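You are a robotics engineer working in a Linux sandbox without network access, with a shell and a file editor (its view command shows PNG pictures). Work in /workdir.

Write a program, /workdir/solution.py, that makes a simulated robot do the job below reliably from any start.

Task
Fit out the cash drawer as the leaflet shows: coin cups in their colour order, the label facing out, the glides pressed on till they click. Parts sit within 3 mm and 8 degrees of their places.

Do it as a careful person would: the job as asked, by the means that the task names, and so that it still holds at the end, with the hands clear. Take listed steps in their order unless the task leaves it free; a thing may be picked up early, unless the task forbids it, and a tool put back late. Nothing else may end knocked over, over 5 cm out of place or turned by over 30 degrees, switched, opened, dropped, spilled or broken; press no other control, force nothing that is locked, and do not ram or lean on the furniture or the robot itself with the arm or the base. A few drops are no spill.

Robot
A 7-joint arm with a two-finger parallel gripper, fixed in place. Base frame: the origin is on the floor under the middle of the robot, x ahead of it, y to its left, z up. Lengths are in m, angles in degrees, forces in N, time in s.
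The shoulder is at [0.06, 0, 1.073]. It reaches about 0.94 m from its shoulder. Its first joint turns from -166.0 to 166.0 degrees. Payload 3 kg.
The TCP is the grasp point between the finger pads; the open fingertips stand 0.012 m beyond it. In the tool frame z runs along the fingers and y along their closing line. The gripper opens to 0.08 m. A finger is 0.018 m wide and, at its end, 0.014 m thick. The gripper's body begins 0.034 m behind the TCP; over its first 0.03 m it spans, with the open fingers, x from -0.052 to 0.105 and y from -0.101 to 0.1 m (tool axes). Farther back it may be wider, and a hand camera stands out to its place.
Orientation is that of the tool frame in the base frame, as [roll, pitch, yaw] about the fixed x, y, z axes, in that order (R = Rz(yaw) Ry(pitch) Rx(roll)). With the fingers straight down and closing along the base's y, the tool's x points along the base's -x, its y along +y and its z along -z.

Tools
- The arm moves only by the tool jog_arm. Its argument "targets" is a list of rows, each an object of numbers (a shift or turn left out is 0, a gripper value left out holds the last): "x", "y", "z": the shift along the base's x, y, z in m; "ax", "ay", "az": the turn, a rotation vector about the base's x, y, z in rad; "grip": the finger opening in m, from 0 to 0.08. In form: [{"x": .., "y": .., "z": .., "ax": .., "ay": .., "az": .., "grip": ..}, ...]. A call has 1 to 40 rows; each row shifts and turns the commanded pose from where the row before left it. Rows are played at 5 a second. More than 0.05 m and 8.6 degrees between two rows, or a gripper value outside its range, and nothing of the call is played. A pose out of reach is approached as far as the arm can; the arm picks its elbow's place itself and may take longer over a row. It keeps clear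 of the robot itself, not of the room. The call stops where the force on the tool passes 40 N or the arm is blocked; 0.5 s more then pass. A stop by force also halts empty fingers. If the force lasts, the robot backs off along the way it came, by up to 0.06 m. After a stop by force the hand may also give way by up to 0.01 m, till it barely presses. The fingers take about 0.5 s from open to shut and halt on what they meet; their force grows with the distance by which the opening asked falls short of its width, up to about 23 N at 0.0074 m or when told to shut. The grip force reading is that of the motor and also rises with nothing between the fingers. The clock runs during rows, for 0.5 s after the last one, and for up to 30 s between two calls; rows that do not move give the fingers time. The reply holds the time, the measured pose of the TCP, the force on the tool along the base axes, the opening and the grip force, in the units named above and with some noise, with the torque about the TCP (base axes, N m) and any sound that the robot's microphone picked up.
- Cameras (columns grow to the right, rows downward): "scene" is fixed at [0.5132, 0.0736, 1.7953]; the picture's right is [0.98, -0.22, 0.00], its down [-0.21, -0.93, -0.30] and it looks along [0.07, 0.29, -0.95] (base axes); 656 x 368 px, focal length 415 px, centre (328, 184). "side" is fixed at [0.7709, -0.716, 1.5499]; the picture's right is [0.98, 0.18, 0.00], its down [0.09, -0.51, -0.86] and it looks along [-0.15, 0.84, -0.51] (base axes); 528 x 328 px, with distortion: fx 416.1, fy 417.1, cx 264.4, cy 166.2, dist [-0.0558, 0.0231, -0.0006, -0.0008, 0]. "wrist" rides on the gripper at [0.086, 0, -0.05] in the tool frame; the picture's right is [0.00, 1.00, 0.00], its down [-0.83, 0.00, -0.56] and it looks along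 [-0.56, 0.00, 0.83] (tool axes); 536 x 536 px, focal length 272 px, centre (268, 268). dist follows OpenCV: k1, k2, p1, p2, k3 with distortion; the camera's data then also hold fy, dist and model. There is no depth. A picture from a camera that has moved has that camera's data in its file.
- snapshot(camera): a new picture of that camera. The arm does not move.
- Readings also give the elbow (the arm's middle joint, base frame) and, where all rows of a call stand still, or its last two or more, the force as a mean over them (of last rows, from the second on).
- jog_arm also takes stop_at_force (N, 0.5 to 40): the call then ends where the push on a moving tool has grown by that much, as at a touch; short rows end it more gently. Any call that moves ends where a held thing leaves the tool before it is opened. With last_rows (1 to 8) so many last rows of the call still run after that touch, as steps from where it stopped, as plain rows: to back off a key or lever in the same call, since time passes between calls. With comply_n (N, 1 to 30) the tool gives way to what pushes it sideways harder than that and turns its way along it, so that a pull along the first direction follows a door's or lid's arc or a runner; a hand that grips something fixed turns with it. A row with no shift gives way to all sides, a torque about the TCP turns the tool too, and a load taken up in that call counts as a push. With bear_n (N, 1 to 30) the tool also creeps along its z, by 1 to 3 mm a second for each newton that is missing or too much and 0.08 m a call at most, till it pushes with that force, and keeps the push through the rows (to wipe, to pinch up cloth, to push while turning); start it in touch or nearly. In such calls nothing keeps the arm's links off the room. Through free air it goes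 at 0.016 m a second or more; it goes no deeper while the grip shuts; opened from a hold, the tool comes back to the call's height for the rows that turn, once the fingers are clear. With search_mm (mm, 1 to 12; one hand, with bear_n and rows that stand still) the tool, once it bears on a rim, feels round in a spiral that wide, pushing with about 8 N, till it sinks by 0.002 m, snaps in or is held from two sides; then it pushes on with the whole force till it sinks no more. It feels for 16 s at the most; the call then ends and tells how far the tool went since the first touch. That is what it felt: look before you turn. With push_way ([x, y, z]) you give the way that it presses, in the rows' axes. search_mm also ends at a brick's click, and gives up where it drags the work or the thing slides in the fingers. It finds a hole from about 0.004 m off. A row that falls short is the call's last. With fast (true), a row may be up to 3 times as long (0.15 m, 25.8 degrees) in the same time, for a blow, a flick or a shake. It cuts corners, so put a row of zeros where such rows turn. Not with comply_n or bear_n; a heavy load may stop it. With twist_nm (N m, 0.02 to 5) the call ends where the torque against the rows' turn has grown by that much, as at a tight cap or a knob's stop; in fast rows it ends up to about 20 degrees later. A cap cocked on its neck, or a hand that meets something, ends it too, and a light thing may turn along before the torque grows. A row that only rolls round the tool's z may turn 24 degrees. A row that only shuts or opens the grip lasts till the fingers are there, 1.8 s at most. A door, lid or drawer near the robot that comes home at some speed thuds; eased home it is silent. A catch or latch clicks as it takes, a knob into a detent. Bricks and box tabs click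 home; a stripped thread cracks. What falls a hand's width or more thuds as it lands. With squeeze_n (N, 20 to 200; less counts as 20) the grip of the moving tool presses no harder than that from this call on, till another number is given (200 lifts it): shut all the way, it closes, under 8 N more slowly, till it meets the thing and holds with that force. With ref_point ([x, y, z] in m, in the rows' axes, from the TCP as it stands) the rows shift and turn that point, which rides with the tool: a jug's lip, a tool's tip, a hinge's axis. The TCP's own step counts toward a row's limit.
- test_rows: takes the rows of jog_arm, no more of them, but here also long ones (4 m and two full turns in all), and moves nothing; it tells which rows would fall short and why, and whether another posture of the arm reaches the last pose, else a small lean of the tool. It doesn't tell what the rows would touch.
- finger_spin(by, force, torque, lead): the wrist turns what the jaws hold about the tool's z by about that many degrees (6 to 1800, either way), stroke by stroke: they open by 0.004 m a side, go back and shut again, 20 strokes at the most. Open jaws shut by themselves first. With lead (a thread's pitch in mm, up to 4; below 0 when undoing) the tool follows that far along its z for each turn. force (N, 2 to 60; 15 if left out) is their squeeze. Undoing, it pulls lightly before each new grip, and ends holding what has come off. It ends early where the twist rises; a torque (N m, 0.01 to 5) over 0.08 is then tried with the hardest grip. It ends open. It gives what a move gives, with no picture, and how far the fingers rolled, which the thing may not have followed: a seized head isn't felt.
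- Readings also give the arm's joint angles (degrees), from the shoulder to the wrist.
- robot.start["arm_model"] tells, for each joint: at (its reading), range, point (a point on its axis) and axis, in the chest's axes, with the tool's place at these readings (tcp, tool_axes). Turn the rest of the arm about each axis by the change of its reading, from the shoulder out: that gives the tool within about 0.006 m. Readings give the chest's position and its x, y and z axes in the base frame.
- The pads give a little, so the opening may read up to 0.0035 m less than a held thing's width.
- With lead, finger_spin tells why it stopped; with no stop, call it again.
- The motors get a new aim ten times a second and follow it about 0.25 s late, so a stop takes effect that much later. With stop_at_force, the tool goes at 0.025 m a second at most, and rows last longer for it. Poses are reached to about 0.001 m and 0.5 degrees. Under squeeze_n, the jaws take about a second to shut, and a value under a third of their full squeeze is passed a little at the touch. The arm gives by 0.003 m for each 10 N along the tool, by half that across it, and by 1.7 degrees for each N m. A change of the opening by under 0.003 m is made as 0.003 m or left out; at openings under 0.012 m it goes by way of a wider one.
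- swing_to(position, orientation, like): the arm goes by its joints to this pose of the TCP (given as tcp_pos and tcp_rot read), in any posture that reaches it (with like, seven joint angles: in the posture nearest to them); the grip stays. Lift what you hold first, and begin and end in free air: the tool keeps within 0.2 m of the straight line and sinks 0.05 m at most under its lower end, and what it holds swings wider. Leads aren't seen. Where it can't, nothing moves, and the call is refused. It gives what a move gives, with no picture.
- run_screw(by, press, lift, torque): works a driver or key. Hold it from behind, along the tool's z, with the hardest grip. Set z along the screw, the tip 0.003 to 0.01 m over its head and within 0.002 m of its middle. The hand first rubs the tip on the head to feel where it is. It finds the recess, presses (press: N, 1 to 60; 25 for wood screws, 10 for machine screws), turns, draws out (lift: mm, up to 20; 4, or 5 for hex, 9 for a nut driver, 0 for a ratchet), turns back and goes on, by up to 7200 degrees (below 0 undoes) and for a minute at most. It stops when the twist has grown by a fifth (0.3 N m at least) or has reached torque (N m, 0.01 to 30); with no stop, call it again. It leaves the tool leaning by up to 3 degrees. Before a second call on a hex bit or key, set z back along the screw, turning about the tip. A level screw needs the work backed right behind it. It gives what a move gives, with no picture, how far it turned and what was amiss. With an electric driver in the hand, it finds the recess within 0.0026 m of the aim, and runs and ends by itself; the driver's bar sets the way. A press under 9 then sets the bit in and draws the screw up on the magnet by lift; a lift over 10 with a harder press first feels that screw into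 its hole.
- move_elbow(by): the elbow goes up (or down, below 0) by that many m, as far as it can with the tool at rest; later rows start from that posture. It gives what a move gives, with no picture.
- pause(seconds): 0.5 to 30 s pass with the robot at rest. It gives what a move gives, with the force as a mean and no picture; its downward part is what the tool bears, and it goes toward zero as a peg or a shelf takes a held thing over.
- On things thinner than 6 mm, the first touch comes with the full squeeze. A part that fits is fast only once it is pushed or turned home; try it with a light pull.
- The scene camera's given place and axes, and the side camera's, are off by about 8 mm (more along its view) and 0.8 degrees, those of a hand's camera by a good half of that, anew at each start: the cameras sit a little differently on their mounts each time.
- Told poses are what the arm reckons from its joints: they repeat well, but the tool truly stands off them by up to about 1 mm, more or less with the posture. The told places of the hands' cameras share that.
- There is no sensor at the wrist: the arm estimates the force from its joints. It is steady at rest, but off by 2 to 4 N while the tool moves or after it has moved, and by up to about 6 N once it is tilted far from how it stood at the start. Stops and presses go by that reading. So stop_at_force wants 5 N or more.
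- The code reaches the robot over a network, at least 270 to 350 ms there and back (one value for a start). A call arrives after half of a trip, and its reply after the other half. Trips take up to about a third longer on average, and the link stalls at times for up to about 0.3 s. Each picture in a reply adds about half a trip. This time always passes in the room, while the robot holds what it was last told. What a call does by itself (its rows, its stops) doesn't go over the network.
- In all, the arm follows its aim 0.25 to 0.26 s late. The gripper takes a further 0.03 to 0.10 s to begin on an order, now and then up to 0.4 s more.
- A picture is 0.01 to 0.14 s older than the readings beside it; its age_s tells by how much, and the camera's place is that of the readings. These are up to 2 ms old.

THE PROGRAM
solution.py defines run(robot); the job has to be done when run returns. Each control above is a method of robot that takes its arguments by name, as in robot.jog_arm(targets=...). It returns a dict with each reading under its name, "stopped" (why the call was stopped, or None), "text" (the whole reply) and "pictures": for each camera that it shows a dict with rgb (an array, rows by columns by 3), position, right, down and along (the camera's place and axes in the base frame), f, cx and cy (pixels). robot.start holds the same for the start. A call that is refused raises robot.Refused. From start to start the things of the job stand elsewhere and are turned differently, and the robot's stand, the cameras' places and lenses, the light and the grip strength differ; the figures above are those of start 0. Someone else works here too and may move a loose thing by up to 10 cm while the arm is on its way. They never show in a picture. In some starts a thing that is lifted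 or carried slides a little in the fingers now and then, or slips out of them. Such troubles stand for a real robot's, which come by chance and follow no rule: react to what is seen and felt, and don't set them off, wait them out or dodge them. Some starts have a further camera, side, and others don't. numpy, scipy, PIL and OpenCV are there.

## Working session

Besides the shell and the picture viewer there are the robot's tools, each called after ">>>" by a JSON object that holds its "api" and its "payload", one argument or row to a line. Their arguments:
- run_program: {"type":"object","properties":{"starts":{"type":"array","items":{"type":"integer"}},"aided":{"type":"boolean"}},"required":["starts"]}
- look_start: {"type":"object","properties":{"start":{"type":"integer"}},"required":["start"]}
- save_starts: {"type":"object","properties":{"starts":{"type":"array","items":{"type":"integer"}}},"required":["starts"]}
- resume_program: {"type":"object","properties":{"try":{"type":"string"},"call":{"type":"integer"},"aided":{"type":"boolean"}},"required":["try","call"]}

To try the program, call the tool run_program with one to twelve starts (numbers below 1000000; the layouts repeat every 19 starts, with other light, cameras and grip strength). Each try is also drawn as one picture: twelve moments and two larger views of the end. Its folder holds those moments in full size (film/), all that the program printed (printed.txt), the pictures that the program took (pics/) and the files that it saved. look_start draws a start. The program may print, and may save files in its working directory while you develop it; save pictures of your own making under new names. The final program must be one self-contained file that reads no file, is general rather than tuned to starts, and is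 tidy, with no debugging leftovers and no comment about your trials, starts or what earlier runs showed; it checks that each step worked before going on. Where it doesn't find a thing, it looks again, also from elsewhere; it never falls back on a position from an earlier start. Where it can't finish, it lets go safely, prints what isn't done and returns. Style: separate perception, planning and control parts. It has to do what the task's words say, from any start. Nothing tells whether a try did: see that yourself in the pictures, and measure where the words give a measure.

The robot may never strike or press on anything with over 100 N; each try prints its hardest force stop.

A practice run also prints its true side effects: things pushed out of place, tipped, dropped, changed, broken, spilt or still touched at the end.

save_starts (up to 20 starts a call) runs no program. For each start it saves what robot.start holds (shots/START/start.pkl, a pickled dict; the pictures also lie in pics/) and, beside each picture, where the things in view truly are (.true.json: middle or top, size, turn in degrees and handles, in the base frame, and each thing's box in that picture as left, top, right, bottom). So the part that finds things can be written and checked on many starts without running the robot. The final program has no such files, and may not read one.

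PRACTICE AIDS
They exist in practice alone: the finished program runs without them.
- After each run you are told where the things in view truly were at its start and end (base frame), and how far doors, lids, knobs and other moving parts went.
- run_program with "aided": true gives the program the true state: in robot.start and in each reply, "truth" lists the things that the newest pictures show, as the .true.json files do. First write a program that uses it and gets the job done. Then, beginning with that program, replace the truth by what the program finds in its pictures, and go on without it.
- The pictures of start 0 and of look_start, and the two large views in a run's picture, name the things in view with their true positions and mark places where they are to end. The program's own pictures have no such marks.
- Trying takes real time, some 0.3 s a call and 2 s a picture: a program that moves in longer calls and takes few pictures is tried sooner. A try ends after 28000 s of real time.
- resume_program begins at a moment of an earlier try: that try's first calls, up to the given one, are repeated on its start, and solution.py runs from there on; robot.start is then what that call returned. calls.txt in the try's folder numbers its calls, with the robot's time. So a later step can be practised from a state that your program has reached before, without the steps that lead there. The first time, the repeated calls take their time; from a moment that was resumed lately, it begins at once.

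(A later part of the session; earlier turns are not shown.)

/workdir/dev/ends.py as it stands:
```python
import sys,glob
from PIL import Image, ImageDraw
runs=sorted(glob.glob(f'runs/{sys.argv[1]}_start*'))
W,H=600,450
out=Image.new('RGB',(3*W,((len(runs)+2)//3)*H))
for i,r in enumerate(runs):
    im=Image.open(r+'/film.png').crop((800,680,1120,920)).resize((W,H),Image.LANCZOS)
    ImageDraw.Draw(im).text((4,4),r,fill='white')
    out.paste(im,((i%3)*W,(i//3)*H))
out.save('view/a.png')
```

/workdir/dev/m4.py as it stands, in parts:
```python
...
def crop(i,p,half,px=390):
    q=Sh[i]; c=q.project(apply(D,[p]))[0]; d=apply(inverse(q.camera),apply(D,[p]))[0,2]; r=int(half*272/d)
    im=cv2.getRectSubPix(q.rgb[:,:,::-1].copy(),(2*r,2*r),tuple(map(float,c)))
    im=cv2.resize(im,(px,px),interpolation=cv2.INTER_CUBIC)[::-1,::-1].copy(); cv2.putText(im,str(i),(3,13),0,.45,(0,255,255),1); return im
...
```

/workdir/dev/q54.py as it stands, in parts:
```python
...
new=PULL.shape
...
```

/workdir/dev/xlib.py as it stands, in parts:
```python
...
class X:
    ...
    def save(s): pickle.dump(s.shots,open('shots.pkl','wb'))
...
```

View /workdir/view/a.png

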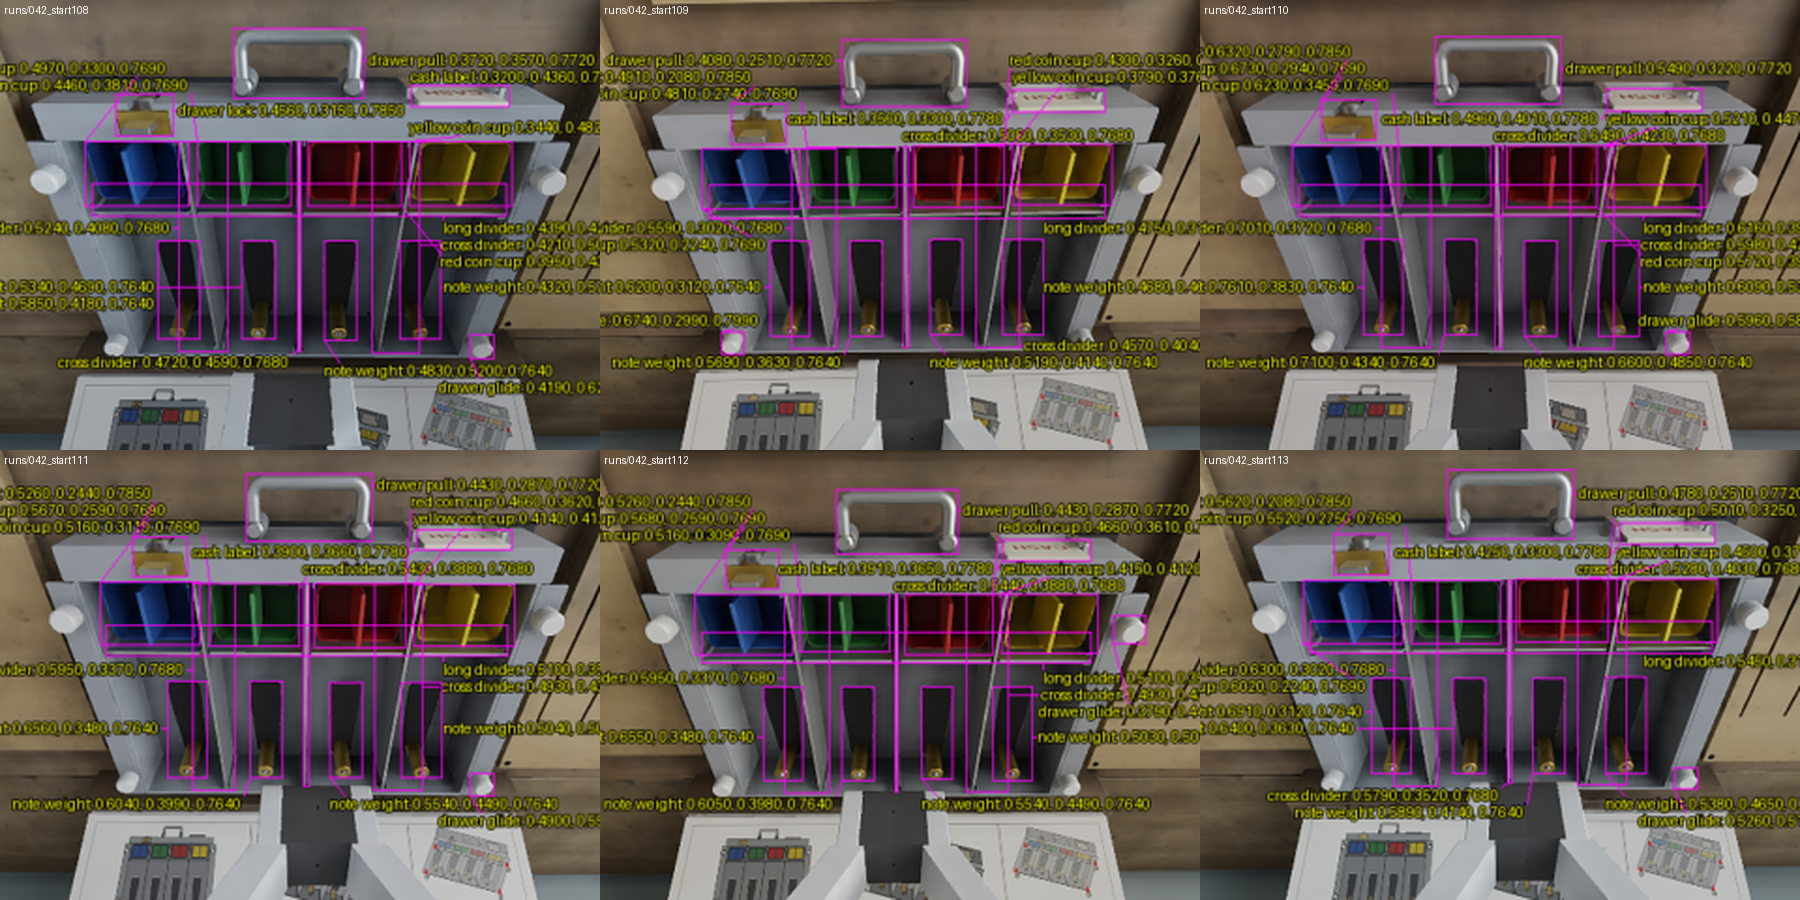

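```bash
cd /workdir && cat > dev/strip.py <<'E'
import sys,glob
from PIL import Image, ImageDraw
r=sys.argv[1]; a,b=int(sys.argv[2]),int(sys.argv[3]); S=int(sys.argv[4]) if len(sys.argv)>4 else 200; C=int(sys.argv[5]) if len(sys.argv)>5 else 8
fs=sorted(glob.glob(f'runs/{r}/pics/*wrist.png'))[a:b]
out=Image.new('RGB',(C*S,((len(fs)+C-1)//C)*S))
for i,f in enumerate(fs):
    im=Image.open(f).rotate(180).resize((S,S),Image.LANCZOS)
    ImageDraw.Draw(im).text((3,3),f'{a+i}:{f.split("/")[-1][:3]}',fill='yellow')
    out.paste(im,((i%C)*S,(i//C)*S))
out.save(sys.argv[6] if len(sys.argv)>6 else 'view/a.png')
E
python - <<'E'
import glob
for r in ['042_start108','042_start109','042_start110']:
    n=[int(f.split('/')[-1][:3]) for f in sorted(glob.glob(f'runs/{r}/pics/*wrist.png'))]
    print(r,[b-a for a,b in zip(n,n[1:])])
E
```

```text
042_start108 [2, 4, 6, 4, 4, 3, 4, 4, 4, 4, 5, 4, 5, 12, 17, 10, 17, 10, 18, 10, 17, 10, 10, 3, 10, 9, 3, 10, 9, 3, 10, 8, 5, 9, 9, 3, 10, 8, 3, 10, 8, 4, 9, 10, 3, 9, 18, 10, 19, 4, 9, 15, 9, 15, 9, 16, 9, 15, 9]
042_start109 [2, 4, 6, 4, 4, 3, 4, 4, 4, 4, 3, 4, 5, 12, 17, 11, 16, 11, 16, 10, 17, 10, 10, 3, 10, 9, 3, 10, 9, 3, 10, 8, 5, 9, 10, 3, 10, 12, 3, 9, 9, 3, 9, 9, 3, 9, 15, 10, 14, 4, 10, 21, 9, 15, 12, 3, 3, 4, 3, 3, 4, 10, 14, 9, 29, 4, 3, 3, 3, 3, 4, 10]
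042_start110 [2, 4, 6, 4, 4, 3, 4, 4, 4, 4, 5, 4, 5, 12, 17, 11, 16, 11, 16, 10, 16, 10, 9, 3, 10, 9, 3, 10, 9, 9, 9, 4, 9, 9, 10, 8, 4, 10, 10, 3, 9, 9, 3, 9, 9, 3, 9, 9, 3, 9, 23, 10, 15, 4, 10, 14, 10, 14, 10, 14, 10, 14, 9]
```

```bash
cd /workdir && python dev/strip.py 042_start109 52 73 220 7 view/b.png; python dev/strip.py 042_start110 25 39 220 7 view/c.png; python -c "
from PIL import Image
a,b=Image.open('view/b.png'),Image.open('view/c.png')
o=Image.new('RGB',(a.width,a.height+b.height+10)); o.paste(a,(0,0)); o.paste(b,(0,a.height+10)); o.save('view/a.png')"
```

```text
(no output)
```

View /workdir/view/a.png

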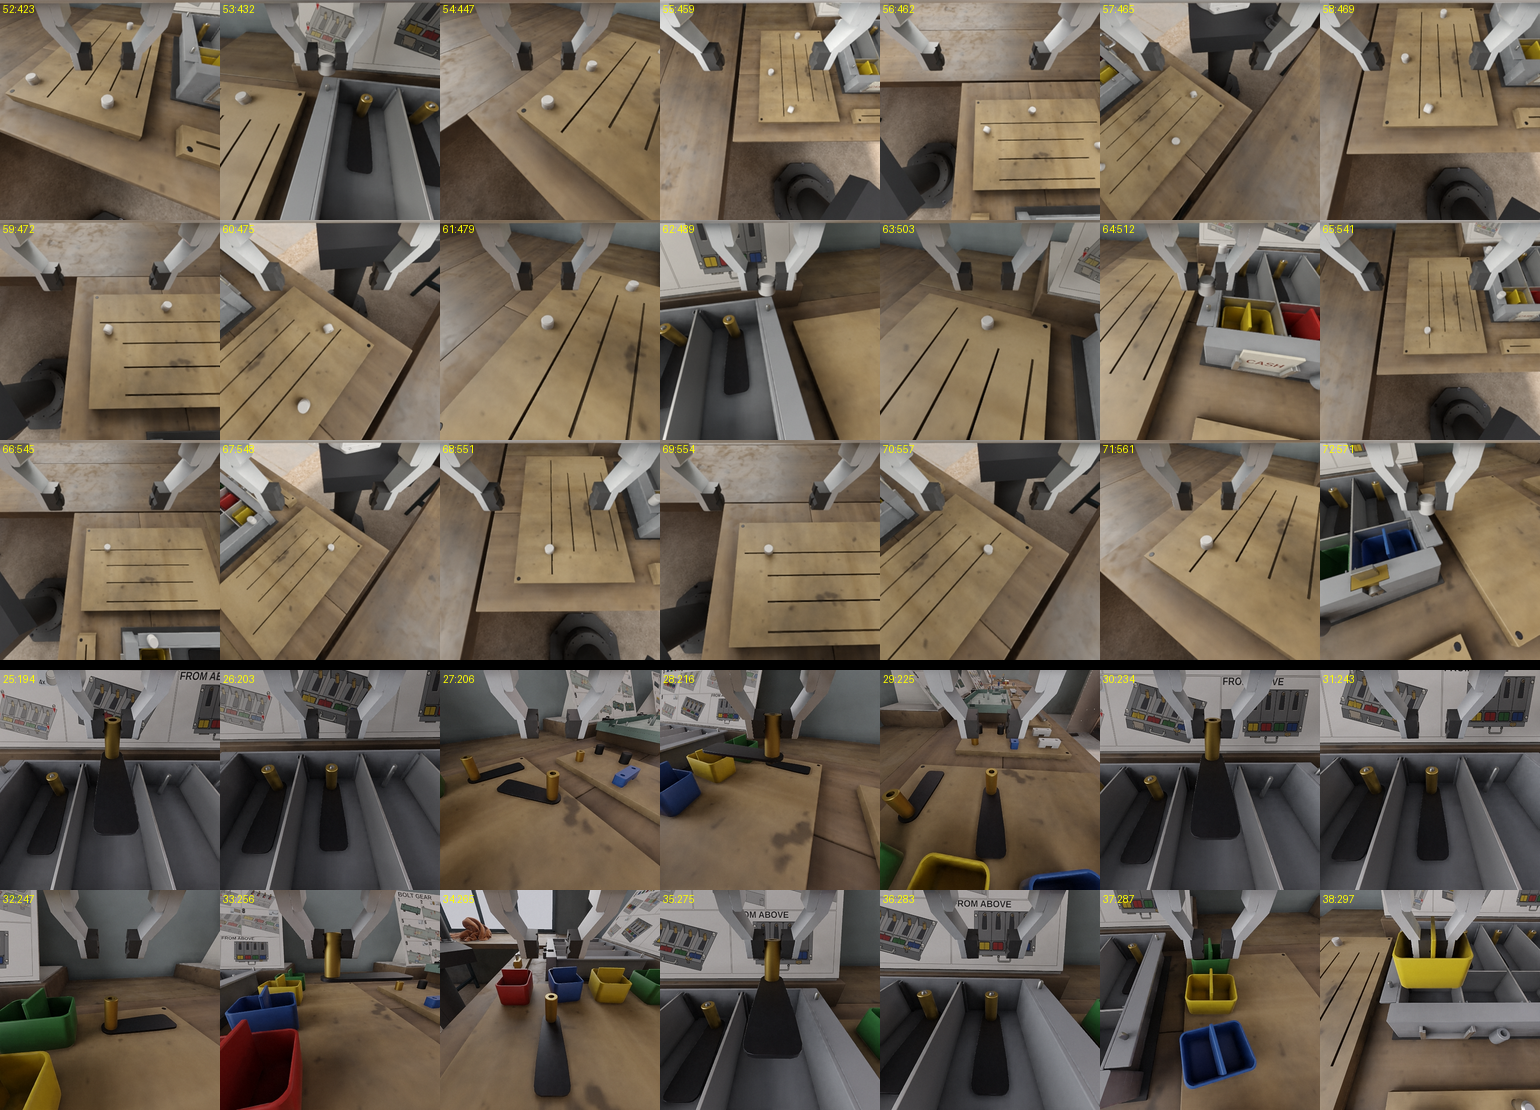

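>>> {"api": "run_program", "payload": {
  "starts": [114,115,116,117,118,119]
}}

```text
start 114: the program ran to its end; ended at 1214 s after 596 calls; force stops 0; side effects: none; picture: runs/043_start114/film.png
truly, at the start (base frame, m): long divider middle [0.342, 0.655, 0.767], turned 45.0 degrees; cross divider middle [0.425, 0.569, 0.767], turned 45.0 degrees; cross divider middle [0.397, 0.598, 0.767], turned 45.0 degrees; cross divider middle [0.368, 0.626, 0.767], turned 45.0 degrees; yellow coin cup middle [0.772, 0.267, 0.775], turned -48.0 degrees; note weight middle [0.759, 0.128, 0.77], turned 31.0 degrees; red coin cup middle [0.664, 0.172, 0.775], turned -45.0 degrees; note weight middle [0.813, 0.154, 0.77], turned 46.0 degrees; green coin cup middle [0.812, 0.326, 0.775], turned -44.0 degrees; note weight middle [0.847, 0.197, 0.77], turned -133.0 degrees; blue coin cup middle [0.72, 0.226, 0.775], turned -55.0 degrees; note weight middle [0.886, 0.266, 0.77], turned -166.0 degrees; drawer lock middle [0.552, 0.241, 0.767], turned -45.0 degrees; drawer pull middle [0.472, 0.316, 0.759], turned -45.0 degrees; cash label middle [0.398, 0.398, 0.764], turned -45.0 degrees; drawer glide middle [0.238, 0.603, 0.764], turned -8.0 degrees
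truly, at the end (base frame, m): long divider middle [0.581, 0.425, 0.768], turned -45.0 degrees; cross divider middle [0.563, 0.509, 0.768], turned 45.0 degrees; cross divider middle [0.614, 0.458, 0.768], turned 45.0 degrees; cross divider middle [0.665, 0.408, 0.768], turned 45.0 degrees; yellow coin cup middle [0.485, 0.483, 0.769], turned -45.0 degrees; note weight middle [0.574, 0.571, 0.764], turned -45.0 degrees; red coin cup middle [0.536, 0.431, 0.769], turned -45.0 degrees; note weight middle [0.624, 0.52, 0.764], turned -45.0 degrees; green coin cup middle [0.587, 0.381, 0.769], turned -45.0 degrees; note weight middle [0.675, 0.469, 0.764], turned -45.0 degrees; blue coin cup middle [0.638, 0.33, 0.769], turned -45.0 degrees; note weight middle [0.726, 0.418, 0.764], turned -45.0 degrees; drawer lock middle [0.597, 0.314, 0.785], turned -45.0 degrees; drawer pull middle [0.514, 0.357, 0.772], turned -45.0 degrees; cash label middle [0.462, 0.436, 0.778], turned -45.0 degrees; drawer glide middle [0.78, 0.405, 0.799], turned -60.0 degrees
The drawer is fitted out.

start 115: the program ran to its end; ended at 984 s after 479 calls; force stops 0; side effects: none; picture: runs/043_start115/film.png
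truly, at the start (base frame, m): long divider middle [0.271, 0.655, 0.767], turned 45.0 degrees; cross divider middle [0.354, 0.569, 0.767], turned 45.0 degrees; cross divider middle [0.326, 0.598, 0.767], turned 45.0 degrees; cross divider middle [0.298, 0.626, 0.767], turned 45.0 degrees; yellow coin cup middle [0.697, 0.275, 0.775], turned -45.0 degrees; note weight middle [0.653, 0.12, 0.77], turned 50.0 degrees; red coin cup middle [0.576, 0.175, 0.775], turned -39.0 degrees; note weight middle [0.714, 0.15, 0.77], turned 38.0 degrees; green coin cup middle [0.752, 0.336, 0.775], turned -53.0 degrees; note weight middle [0.755, 0.195, 0.77], turned 48.0 degrees; blue coin cup middle [0.641, 0.212, 0.775], turned -46.0 degrees; note weight middle [0.819, 0.256, 0.77], turned 45.0 degrees; drawer lock middle [0.481, 0.241, 0.767], turned -45.0 degrees; drawer pull middle [0.401, 0.316, 0.759], turned -45.0 degrees; cash label middle [0.327, 0.398, 0.764], turned -45.0 degrees; drawer glide middle [0.202, 0.632, 0.764], turned -173.0 degrees
truly, at the end (base frame, m): long divider middle [0.51, 0.425, 0.768], turned -45.0 degrees; cross divider middle [0.493, 0.51, 0.768], turned 45.0 degrees; cross divider middle [0.544, 0.459, 0.768], turned 45.0 degrees; cross divider middle [0.595, 0.408, 0.768], turned 45.0 degrees; yellow coin cup middle [0.414, 0.483, 0.769], turned -45.0 degrees; note weight middle [0.503, 0.571, 0.764], turned -45.0 degrees; red coin cup middle [0.465, 0.433, 0.769], turned -45.0 degrees; note weight middle [0.554, 0.52, 0.764], turned -45.0 degrees; green coin cup middle [0.517, 0.381, 0.769], turned -45.0 degrees; note weight middle [0.605, 0.469, 0.764], turned -45.0 degrees; blue coin cup middle [0.568, 0.33, 0.769], turned -45.0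 degrees; note weight middle [0.655, 0.418, 0.764], turned -45.0 degrees; drawer lock middle [0.526, 0.314, 0.785], turned -45.0 degrees; drawer pull middle [0.443, 0.357, 0.772], turned -45.0 degrees; cash label middle [0.39, 0.436, 0.778], turned -45.0 degrees; drawer glide middle [0.709, 0.405, 0.799], turned 145.0 degrees
The drawer is fitted out.

start 116: the program ran to its end; ended at 998 s after 488 calls; force stops 0; side effects: none; picture: runs/043_start116/film.png
truly, at the start (base frame, m): long divider middle [0.342, 0.585, 0.767], turned 45.0 degrees; cross divider middle [0.425, 0.499, 0.767], turned 45.0 degrees; cross divider middle [0.397, 0.527, 0.767], turned 45.0 degrees; cross divider middle [0.368, 0.555, 0.767], turned 45.0 degrees; yellow coin cup middle [0.766, 0.207, 0.775], turned -45.0 degrees; note weight middle [0.707, 0.015, 0.77], turned 67.0 degrees; red coin cup middle [0.664, 0.106, 0.775], turned -39.0 degrees; note weight middle [0.78, 0.085, 0.77], turned -147.0 degrees; green coin cup middle [0.82, 0.268, 0.775], turned 147.0 degrees; note weight middle [0.818, 0.126, 0.77], turned 43.0 degrees; blue coin cup middle [0.716, 0.153, 0.775], turned -45.0 degrees; note weight middle [0.89, 0.191, 0.77], turned -83.0 degrees; drawer lock middle [0.552, 0.17, 0.767], turned -45.0 degrees; drawer pull middle [0.472, 0.245, 0.759], turned -45.0 degrees; cash label middle [0.398, 0.327, 0.764], turned -45.0 degrees; drawer glide middle [0.285, 0.588, 0.764], turned -155.0 degrees
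truly, at the end (base frame, m): long divider middle [0.581, 0.355, 0.768], turned -45.0 degrees; cross divider middle [0.563, 0.439, 0.768], turned 45.0 degrees; cross divider middle [0.614, 0.388, 0.768], turned 45.0 degrees; cross divider middle [0.666, 0.337, 0.768], turned 45.0 degrees; yellow coin cup middle [0.486, 0.412, 0.769], turned -45.0 degrees; note weight middle [0.574, 0.501, 0.764], turned -45.0 degrees; red coin cup middle [0.536, 0.361, 0.769], turned -45.0 degrees; note weight middle [0.624, 0.449, 0.764], turned -45.0 degrees; green coin cup middle [0.587, 0.309, 0.769], turned 135.0 degrees; note weight middle [0.675, 0.398, 0.764], turned -45.0 degrees; blue coin cup middle [0.638, 0.259, 0.769], turned -45.0 degrees; note weight middle [0.726, 0.348, 0.764], turned -46.0 degrees; drawer lock middle [0.597, 0.243, 0.785], turned -45.0 degrees; drawer pull middle [0.514, 0.286, 0.772], turned -45.0 degrees; cash label middle [0.462, 0.365, 0.778], turned -45.0 degrees; drawer glide middle [0.561, 0.554, 0.799], turned -167.0 degrees
The drawer is fitted out.

start 117: the program ran to its end; ended at 1041 s after 505 calls; force stops 0; side effects: none; picture: runs/043_start117/film.png
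truly, at the start (base frame, m): long divider middle [0.271, 0.585, 0.767], turned 45.0 degrees; cross divider middle [0.354, 0.499, 0.767], turned 45.0 degrees; cross divider middle [0.326, 0.527, 0.767], turned 45.0 degrees; cross divider middle [0.298, 0.555, 0.767], turned 45.0 degrees; yellow coin cup middle [0.697, 0.204, 0.775], turned -45.0 degrees; note weight middle [0.657, 0.055, 0.77], turned 42.0 degrees; red coin cup middle [0.58, 0.119, 0.775], turned 54.0 degrees; note weight middle [0.705, 0.083, 0.77], turned 49.0 degrees; green coin cup middle [0.748, 0.252, 0.775], turned -46.0 degrees; note weight middle [0.772, 0.139, 0.77], turned 41.0 degrees; blue coin cup middle [0.645, 0.162, 0.775], turned -54.0 degrees; note weight middle [0.802, 0.177, 0.77], turned 42.0 degrees; drawer lock middle [0.481, 0.17, 0.767], turned -45.0 degrees; drawer pull middle [0.401, 0.245, 0.759], turned -45.0 degrees; cash label middle [0.327, 0.327, 0.764], turned -45.0 degrees; drawer glide middle [0.172, 0.541, 0.764], turned -29.0 degrees
truly, at the end (base frame, m): long divider middle [0.508, 0.353, 0.768], turned -45.0 degrees; cross divider middle [0.49, 0.438, 0.768], turned 45.0 degrees; cross divider middle [0.541, 0.387, 0.768], turned 45.0 degrees; cross divider middle [0.592, 0.336, 0.768], turned 45.0 degrees; yellow coin cup middle [0.413, 0.41, 0.769], turned -44.0 degrees; note weight middle [0.5, 0.499, 0.764], turned -45.0 degrees; red coin cup middle [0.464, 0.359, 0.769], turned 135.0 degrees; note weight middle [0.552, 0.449, 0.764], turned -45.0 degrees; green coin cup middle [0.516, 0.309, 0.769], turned -44.0 degrees; note weight middle [0.603, 0.399, 0.764], turned -45.0 degrees; blue coin cup middle [0.567, 0.259, 0.769], turned -45.0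 degrees; note weight middle [0.654, 0.348, 0.764], turned -45.0 degrees; drawer lock middle [0.526, 0.243, 0.785], turned -44.0 degrees; drawer pull middle [0.442, 0.285, 0.772], turned -45.0 degrees; cash label middle [0.389, 0.363, 0.778], turned -45.0 degrees; drawer glide middle [0.487, 0.552, 0.799], turned -50.0 degrees
The drawer is fitted out.

start 118: the program ran to its end; ended at 973 s after 470 calls; force stops 0; side effects: none; picture: runs/043_start118/film.png
truly, at the start (base frame, m): long divider middle [0.2, 0.585, 0.767], turned 45.0 degrees; cross divider middle [0.284, 0.499, 0.767], turned 45.0 degrees; cross divider middle [0.255, 0.527, 0.767], turned 45.0 degrees; cross divider middle [0.227, 0.555, 0.767], turned 45.0 degrees; yellow coin cup middle [0.621, 0.213, 0.775], turned -35.0 degrees; note weight middle [0.597, 0.041, 0.77], turned 40.0 degrees; red coin cup middle [0.523, 0.101, 0.775], turned -45.0 degrees; note weight middle [0.643, 0.1, 0.77], turned 49.0 degrees; green coin cup middle [0.677, 0.256, 0.775], turned -45.0 degrees; note weight middle [0.704, 0.131, 0.77], turned 67.0 degrees; blue coin cup middle [0.56, 0.167, 0.775], turned 130.0 degrees; note weight middle [0.748, 0.186, 0.77], turned 45.0 degrees; drawer lock middle [0.41, 0.17, 0.767], turned -45.0 degrees; drawer pull middle [0.331, 0.245, 0.759], turned -45.0 degrees; cash label middle [0.257, 0.327, 0.764], turned -45.0 degrees; drawer glide middle [0.183, 0.627, 0.764], turned 98.0 degrees
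truly, at the end (base frame, m): long divider middle [0.439, 0.355, 0.768], turned -45.0 degrees; cross divider middle [0.421, 0.439, 0.768], turned 45.0 degrees; cross divider middle [0.472, 0.388, 0.768], turned 45.0 degrees; cross divider middle [0.524, 0.337, 0.768], turned 45.0 degrees; yellow coin cup middle [0.344, 0.412, 0.769], turned -45.0 degrees; note weight middle [0.433, 0.5, 0.764], turned -45.0 degrees; red coin cup middle [0.395, 0.362, 0.769], turned -45.0 degrees; note weight middle [0.483, 0.449, 0.764], turned -45.0 degrees; green coin cup middle [0.446, 0.31, 0.769], turned -45.0 degrees; note weight middle [0.534, 0.398, 0.764], turned -45.0 degrees; blue coin cup middle [0.496, 0.259, 0.769], turned 135.0 degrees; note weight middle [0.584, 0.347, 0.764], turned -45.0 degrees; drawer lock middle [0.456, 0.244, 0.785], turned -45.0 degrees; drawer pull middle [0.372, 0.287, 0.772], turned -45.0 degrees; cash label middle [0.32, 0.366, 0.778], turned -45.0 degrees; drawer glide middle [0.638, 0.334, 0.799], turned 56.0 degrees
The drawer is fitted out.

start 119: the program ran to its end; ended at 1017 s after 484 calls; force stops 0; side effects: none; picture: runs/043_start119/film.png
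truly, at the start (base frame, m): long divider middle [0.2, 0.514, 0.767], turned 45.0 degrees; cross divider middle [0.284, 0.428, 0.767], turned 45.0 degrees; cross divider middle [0.255, 0.456, 0.767], turned 45.0 degrees; cross divider middle [0.227, 0.484, 0.767], turned 45.0 degrees; yellow coin cup middle [0.625, 0.14, 0.775], turned -44.0 degrees; note weight middle [0.591, -0.06, 0.77], turned -30.0 degrees; red coin cup middle [0.532, 0.008, 0.775], turned 121.0 degrees; note weight middle [0.639, 0.011, 0.77], turned 35.0 degrees; green coin cup middle [0.677, 0.185, 0.775], turned -45.0 degrees; note weight middle [0.695, 0.063, 0.77], turned 52.0 degrees; blue coin cup middle [0.562, 0.075, 0.775], turned -49.0 degrees; note weight middle [0.743, 0.115, 0.77], turned 41.0 degrees; drawer lock middle [0.41, 0.099, 0.767], turned -45.0 degrees; drawer pull middle [0.331, 0.174, 0.759], turned -45.0 degrees; cash label middle [0.257, 0.257, 0.764], turned -45.0 degrees; drawer glide middle [0.139, 0.519, 0.764], turned -22.0 degrees
truly, at the end (base frame, m): long divider middle [0.439, 0.283, 0.768], turned -45.0 degrees; cross divider middle [0.421, 0.368, 0.768], turned 45.0 degrees; cross divider middle [0.473, 0.317, 0.768], turned 45.0 degrees; cross divider middle [0.524, 0.266, 0.768], turned 45.0 degrees; yellow coin cup middle [0.344, 0.34, 0.769], turned -45.0 degrees; note weight middle [0.431, 0.43, 0.764], turned -45.0 degrees; red coin cup middle [0.395, 0.29, 0.769], turned 135.0 degrees; note weight middle [0.483, 0.378, 0.764], turned -45.0 degrees; green coin cup middle [0.446, 0.239, 0.769], turned -45.0 degrees; note weight middle [0.534, 0.328, 0.764], turned -45.0 degrees; blue coin cup middle [0.497, 0.189, 0.769], turned -45.0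 degrees; note weight middle [0.584, 0.277, 0.764], turned -45.0 degrees; drawer lock middle [0.456, 0.172, 0.785], turned -45.0 degrees; drawer pull middle [0.372, 0.216, 0.772], turned -45.0 degrees; cash label middle [0.319, 0.294, 0.778], turned -45.0 degrees; drawer glide middle [0.638, 0.264, 0.799], turned -76.0 degrees
The drawer is fitted out.
```

```bash
cd /workdir && python dev/ends.py 043 && python - <<'E'
import glob
for r in sorted(glob.glob('runs/043_start*')):
    n=[int(f.split('/')[-1][:3]) for f in sorted(glob.glob(f'{r}/pics/*wrist.png'))]
    print(r[-3:],len(n),[b-a for a,b in zip(n,n[1:])][12:])
E
```

```text
114 81 [5, 12, 17, 11, 16, 11, 16, 10, 16, 10, 12, 3, 10, 10, 3, 10, 9, 3, 10, 8, 10, 9, 4, 10, 8, 3, 10, 8, 4, 9, 10, 3, 9, 10, 3, 9, 15, 9, 15, 4, 10, 16, 10, 14, 13, 3, 4, 3, 3, 5, 4, 9, 16, 9, 34, 4, 3, 3, 3, 4, 19, 3, 4, 3, 3, 4, 4, 10]
115 61 [5, 12, 19, 11, 16, 11, 17, 10, 17, 10, 10, 4, 10, 8, 4, 9, 11, 4, 9, 9, 4, 10, 8, 3, 10, 9, 3, 9, 9, 3, 10, 8, 3, 10, 15, 9, 16, 4, 9, 15, 9, 8, 20, 9, 15, 9, 14, 10]
116 62 [5, 12, 17, 10, 17, 11, 17, 10, 16, 10, 10, 3, 10, 9, 3, 10, 9, 3, 10, 9, 9, 13, 4, 10, 8, 4, 9, 9, 3, 9, 9, 3, 10, 8, 3, 10, 15, 10, 15, 5, 9, 15, 9, 15, 9, 15, 9, 15, 10]
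117 62 [5, 12, 17, 11, 8, 28, 19, 10, 17, 10, 18, 10, 8, 4, 9, 11, 4, 9, 9, 3, 10, 8, 4, 10, 9, 3, 9, 9, 3, 9, 10, 3, 9, 9, 3, 10, 15, 10, 15, 5, 9, 16, 9, 16, 9, 15, 9, 16, 10]
118 60 [5, 12, 17, 11, 16, 11, 18, 10, 16, 10, 9, 4, 10, 8, 4, 9, 9, 3, 10, 13, 4, 10, 9, 3, 10, 8, 3, 10, 8, 4, 9, 9, 3, 9, 21, 10, 14, 5, 9, 15, 9, 15, 9, 15, 9, 15, 9]
119 61 [5, 12, 17, 11, 16, 11, 18, 10, 17, 10, 9, 3, 10, 10, 3, 10, 9, 3, 10, 8, 4, 10, 8, 8, 3, 10, 13, 3, 9, 9, 3, 10, 8, 3, 10, 16, 9, 15, 4, 10, 17, 9, 16, 9, 15, 9, 16, 9]
```

View /workdir/view/a.png

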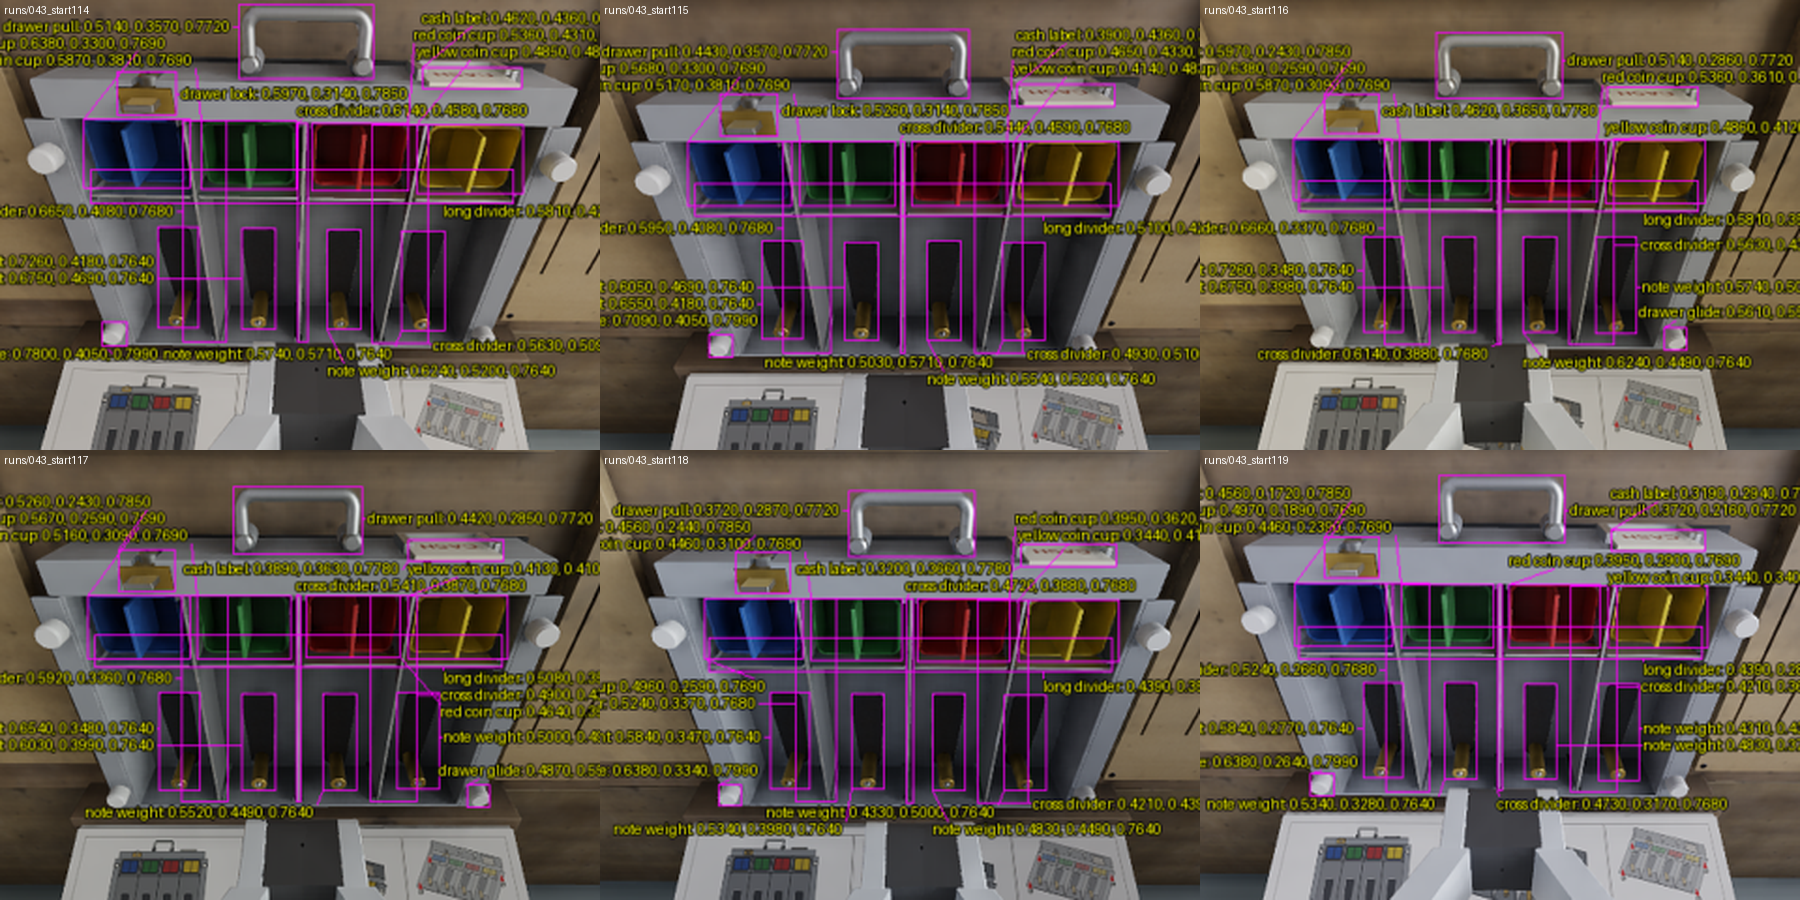

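```bash
cd /workdir && python dev/strip.py 043_start114 55 81 180 9 view/b.png; python dev/strip.py 043_start117 15 20 324 5 view/c.png;  python dev/strip.py 043_start115 52 56 200 4 view/d.png; python dev/strip.py 043_start119 33 37 200 4 view/e.png; python -c "
from PIL import Image
a,b,c,d=[Image.open(f'view/{x}.png') for x in 'bcde']
o=Image.new('RGB',(a.width,a.height+b.height+c.height+20)); o.paste(a,(0,0)); o.paste(b,(0,a.height+10)); o.paste(c,(0,a.height+b.height+20)); o.paste(d,(820,a.height+b.height+20)); o.save('view/a.png')
import glob
from PIL import ImageDraw
rs=sorted(glob.glob('runs/04[23]_start*'))
o=Image.new('RGB',(4*400,3*300))
for i,r in enumerate(rs):
    im=Image.open(sorted(glob.glob(r+'/film/11_*'))[0]).crop((170,110,410,290)).resize((400,300),Image.LANCZOS); ImageDraw.Draw(im).text((3,3),r[-3:],fill='yellow'); o.paste(im,(i%4*400,i//4*300))
o.save('view/f.png')
"
```

```text
(no output)
```

View /workdir/view/a.png

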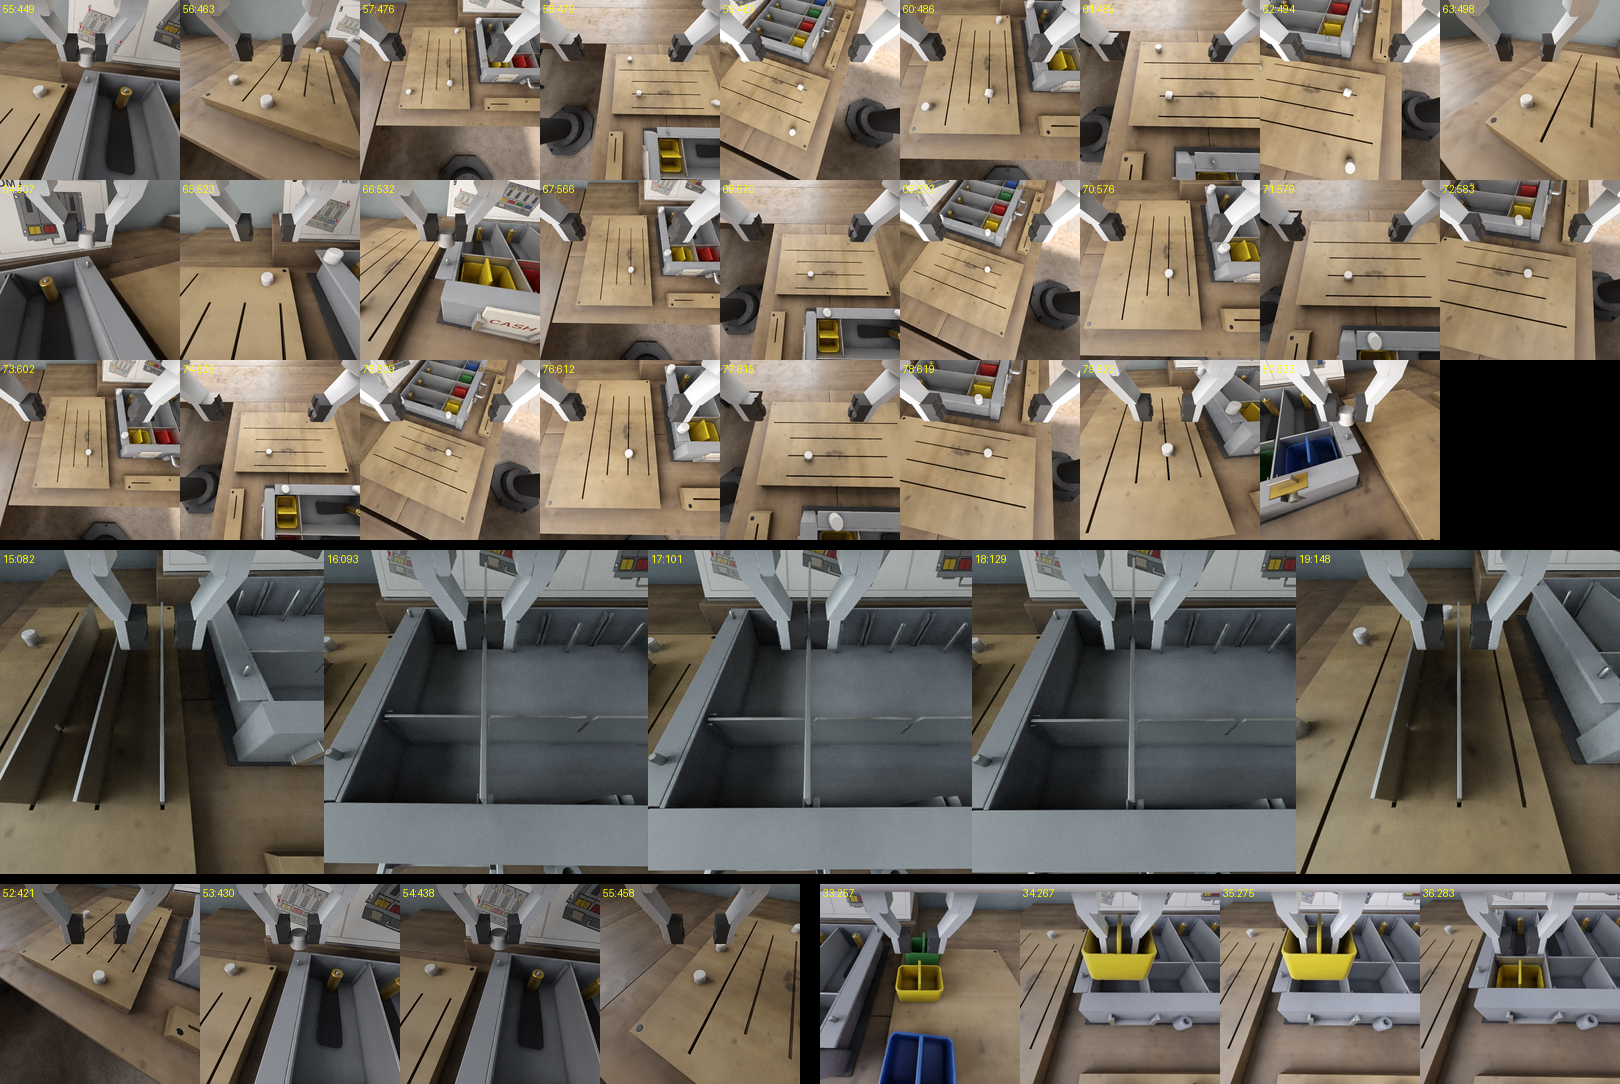

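View /workdir/view/f.png

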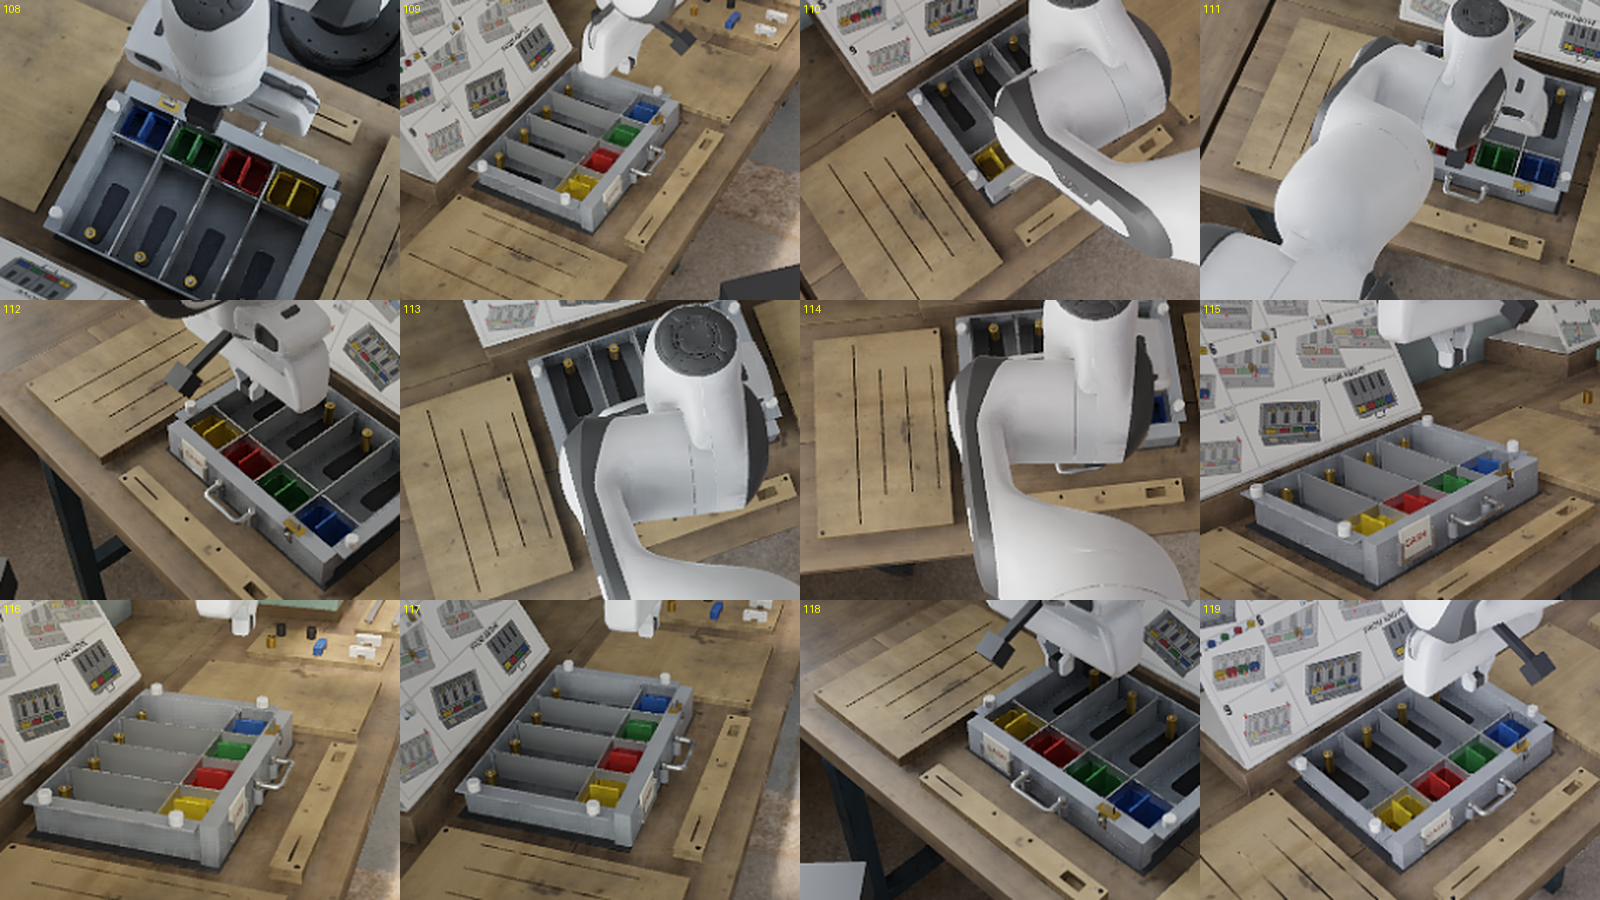

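```bash
cd /workdir && cat > dev/meas.py <<'E'
import numpy as np
# long, 3 cross, (cup, weight) x4, lock, pull, label, glide: true end x y in mm from the replies
D={108:"439 425 421 509 472 459 524 408 344 482 432 571 395 432 483 520 446 381 534 469 497 330 585 418 456 315 372 357 320 436 419 624",
109:"475 319 457 404 508 353 559 302 379 376 468 465 430 326 519 414 481 274 569 363 532 224 620 312 491 208 408 251 356 330 674 299",
110:"616 390 598 474 649 423 701 372 521 447 609 536 572 397 660 485 623 345 710 434 673 294 761 383 632 279 549 322 496 401 596 589",
111:"510 355 493 439 543 388 595 337 414 412 504 500 466 362 554 449 516 311 604 399 567 259 656 348 526 244 443 287 390 366 490 554",
112:"510 355 493 439 544 388 595 337 415 412 503 501 466 361 554 449 516 309 605 398 568 259 655 348 526 244 443 287 391 365 379 443",
113:"545 319 528 403 579 352 630 302 450 377 538 465 501 325 589 414 552 275 640 363 602 224 691 312 562 208 478 251 425 330 526 518",
114:"581 425 563 509 614 458 665 408 485 483 574 571 536 431 624 520 587 381 675 469 638 330 726 418 597 314 514 357 462 436 780 405",
115:"510 425 493 510 544 459 595 408 414 483 503 571 465 433 554 520 517 381 605 469 568 330 655 418 526 314 443 357 390 436 709 405",
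116:"581 355 563 439 614 388 666 337 486 412 574 501 536 361 624 449 587 309 675 398 638 259 726 348 597 243 514 286 462 365 561 554",
117:"508 353 490 438 541 387 592 336 413 410 500 499 464 359 552 449 516 309 603 399 567 259 654 348 526 243 442 285 389 363 487 552",
118:"439 355 421 439 472 388 524 337 344 412 433 500 395 362 483 449 446 310 534 398 496 259 584 347 456 244 372 287 320 366 638 334",
119:"439 283 421 368 473 317 524 266 344 340 431 430 395 290 483 378 446 239 534 328 497 189 584 277 456 172 372 216 319 294 638 264"}
P=[(0,-46.75),(-72,0),(0,0),(72,0)]
for x in (-108,-36,36,108): P+=[(x,-73.75),(x,84+(11.1-76.1)/2)]
P+=[(89.95,-110.8-2.75),(0,-128.2-12.2),(-91.9,-123.6)]
P=np.array(P); S=np.array([(x,y) for y in (80.1,-76.8) for x in (-155.1,155.1)])
c=lambda A:A[:,0]+1j*A[:,1]
for s,t in D.items():
    Q=c(np.array(t.split(),float).reshape(-1,2)); p=c(P); k=[0,1,2,3,5,7,9,11,12,13,14]
    r=((Q[k]-Q[k].mean())*np.conj(p[k]-p[k].mean())).sum(); r/=abs(r); o=Q[k].mean()-r*p[k].mean()
    e=abs((Q[:15]-o)/r-p)
    print(s,'drawer at %.1f %.1f yaw %.2f'%(o.real,o.imag,np.degrees(np.angle(r))),'worst %.1f mm (part %d), cups %.1f, glide %.1f'%(e.max(),e.argmax(),e[[4,6,8,10]].max(),abs((Q[15]-o)/r-c(S)).min()))
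E
python dev/meas.py; md5sum solution.py dev/final_042.py runs/042_start108/solution.py runs/043_start119/solution.py
```

```text
108 drawer at 472.1 458.2 yaw -44.88 worst 2.0 mm (part 13), cups 0.8, glide 0.5
109 drawer at 507.8 352.2 yaw -44.98 worst 2.0 mm (part 13), cups 0.6, glide 0.2
110 drawer at 648.8 422.9 yaw -44.99 worst 1.7 mm (part 13), cups 1.1, glide 0.3
111 drawer at 543.1 387.7 yaw -45.08 worst 1.7 mm (part 13), cups 1.0, glide 0.3
112 drawer at 543.2 387.6 yaw -45.02 worst 1.6 mm (part 13), cups 1.1, glide 0.2
113 drawer at 578.2 352.0 yaw -44.93 worst 1.9 mm (part 13), cups 1.0, glide 1.0
114 drawer at 613.7 458.0 yaw -44.93 worst 1.7 mm (part 13), cups 0.9, glide 0.2
115 drawer at 543.1 458.2 yaw -45.02 worst 2.1 mm (part 13), cups 1.6, glide 0.4
116 drawer at 613.8 387.5 yaw -44.88 worst 2.1 mm (part 13), cups 1.0, glide 0.7
117 drawer at 541.0 386.8 yaw -44.44 worst 1.7 mm (part 13), cups 0.9, glide 0.8
118 drawer at 472.2 387.5 yaw -45.10 worst 1.6 mm (part 13), cups 1.1, glide 0.4
119 drawer at 471.9 316.6 yaw -44.81 worst 1.4 mm (part 13), cups 0.9, glide 0.4
0bf1e337ab0f908974de5be879e80618  solution.py
0bf1e337ab0f908974de5be879e80618  dev/final_042.py
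0bf1e337ab0f908974de5be879e80618  runs/042_start108/solution.py
0bf1e337ab0f908974de5be879e80618  runs/043_start119/solution.py
```

```bash
cd /workdir && n=$(wc -l < solution.py) && head -n $n runs/041_start106/solution.py | diff - solution.py | head -20; echo "diff done"; cat runs/041_start106/printed.txt | tail -3 | cut -c1-200; python -c "import ast;t=ast.parse(open('solution.py').read());print(sorted({n.names[0].name if isinstance(n,ast.Import) else n.module for n in t.body if isinstance(n,(ast.Import,ast.ImportFrom))}))"; tail -12 solution.py
```

```text
diff done
Stopped: no cross divider was found.
Not fitted: 1 cross divider, 4 note weights, 4 coin cups, 1 lock, 1 label, 1 pull, 4 glides.
['collections', 'contextlib', 'cv2', 'dataclasses', 'functools', 'itertools', 'math', 'numpy', 'scipy.ndimage', 'scipy.optimize', 'scipy.spatial', 'scipy.spatial.transform']
        return ", ".join(f"{count} {kind.name}{'s' if count > 1 else ''}" for kind, count in counts.items() if count)


def run(robot):
    job = Job(robot)
    try:
        job.run()
    except (Setback, robot.Refused, ValueError, cv2.error) as trouble:
        print(f"Stopped: {trouble}.")
        with contextlib.suppress(Setback, robot.Refused):
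            job.give_up()
    print(f"Not fitted: {job.undone()}." if job.undone() else "The drawer is fitted out.")
```

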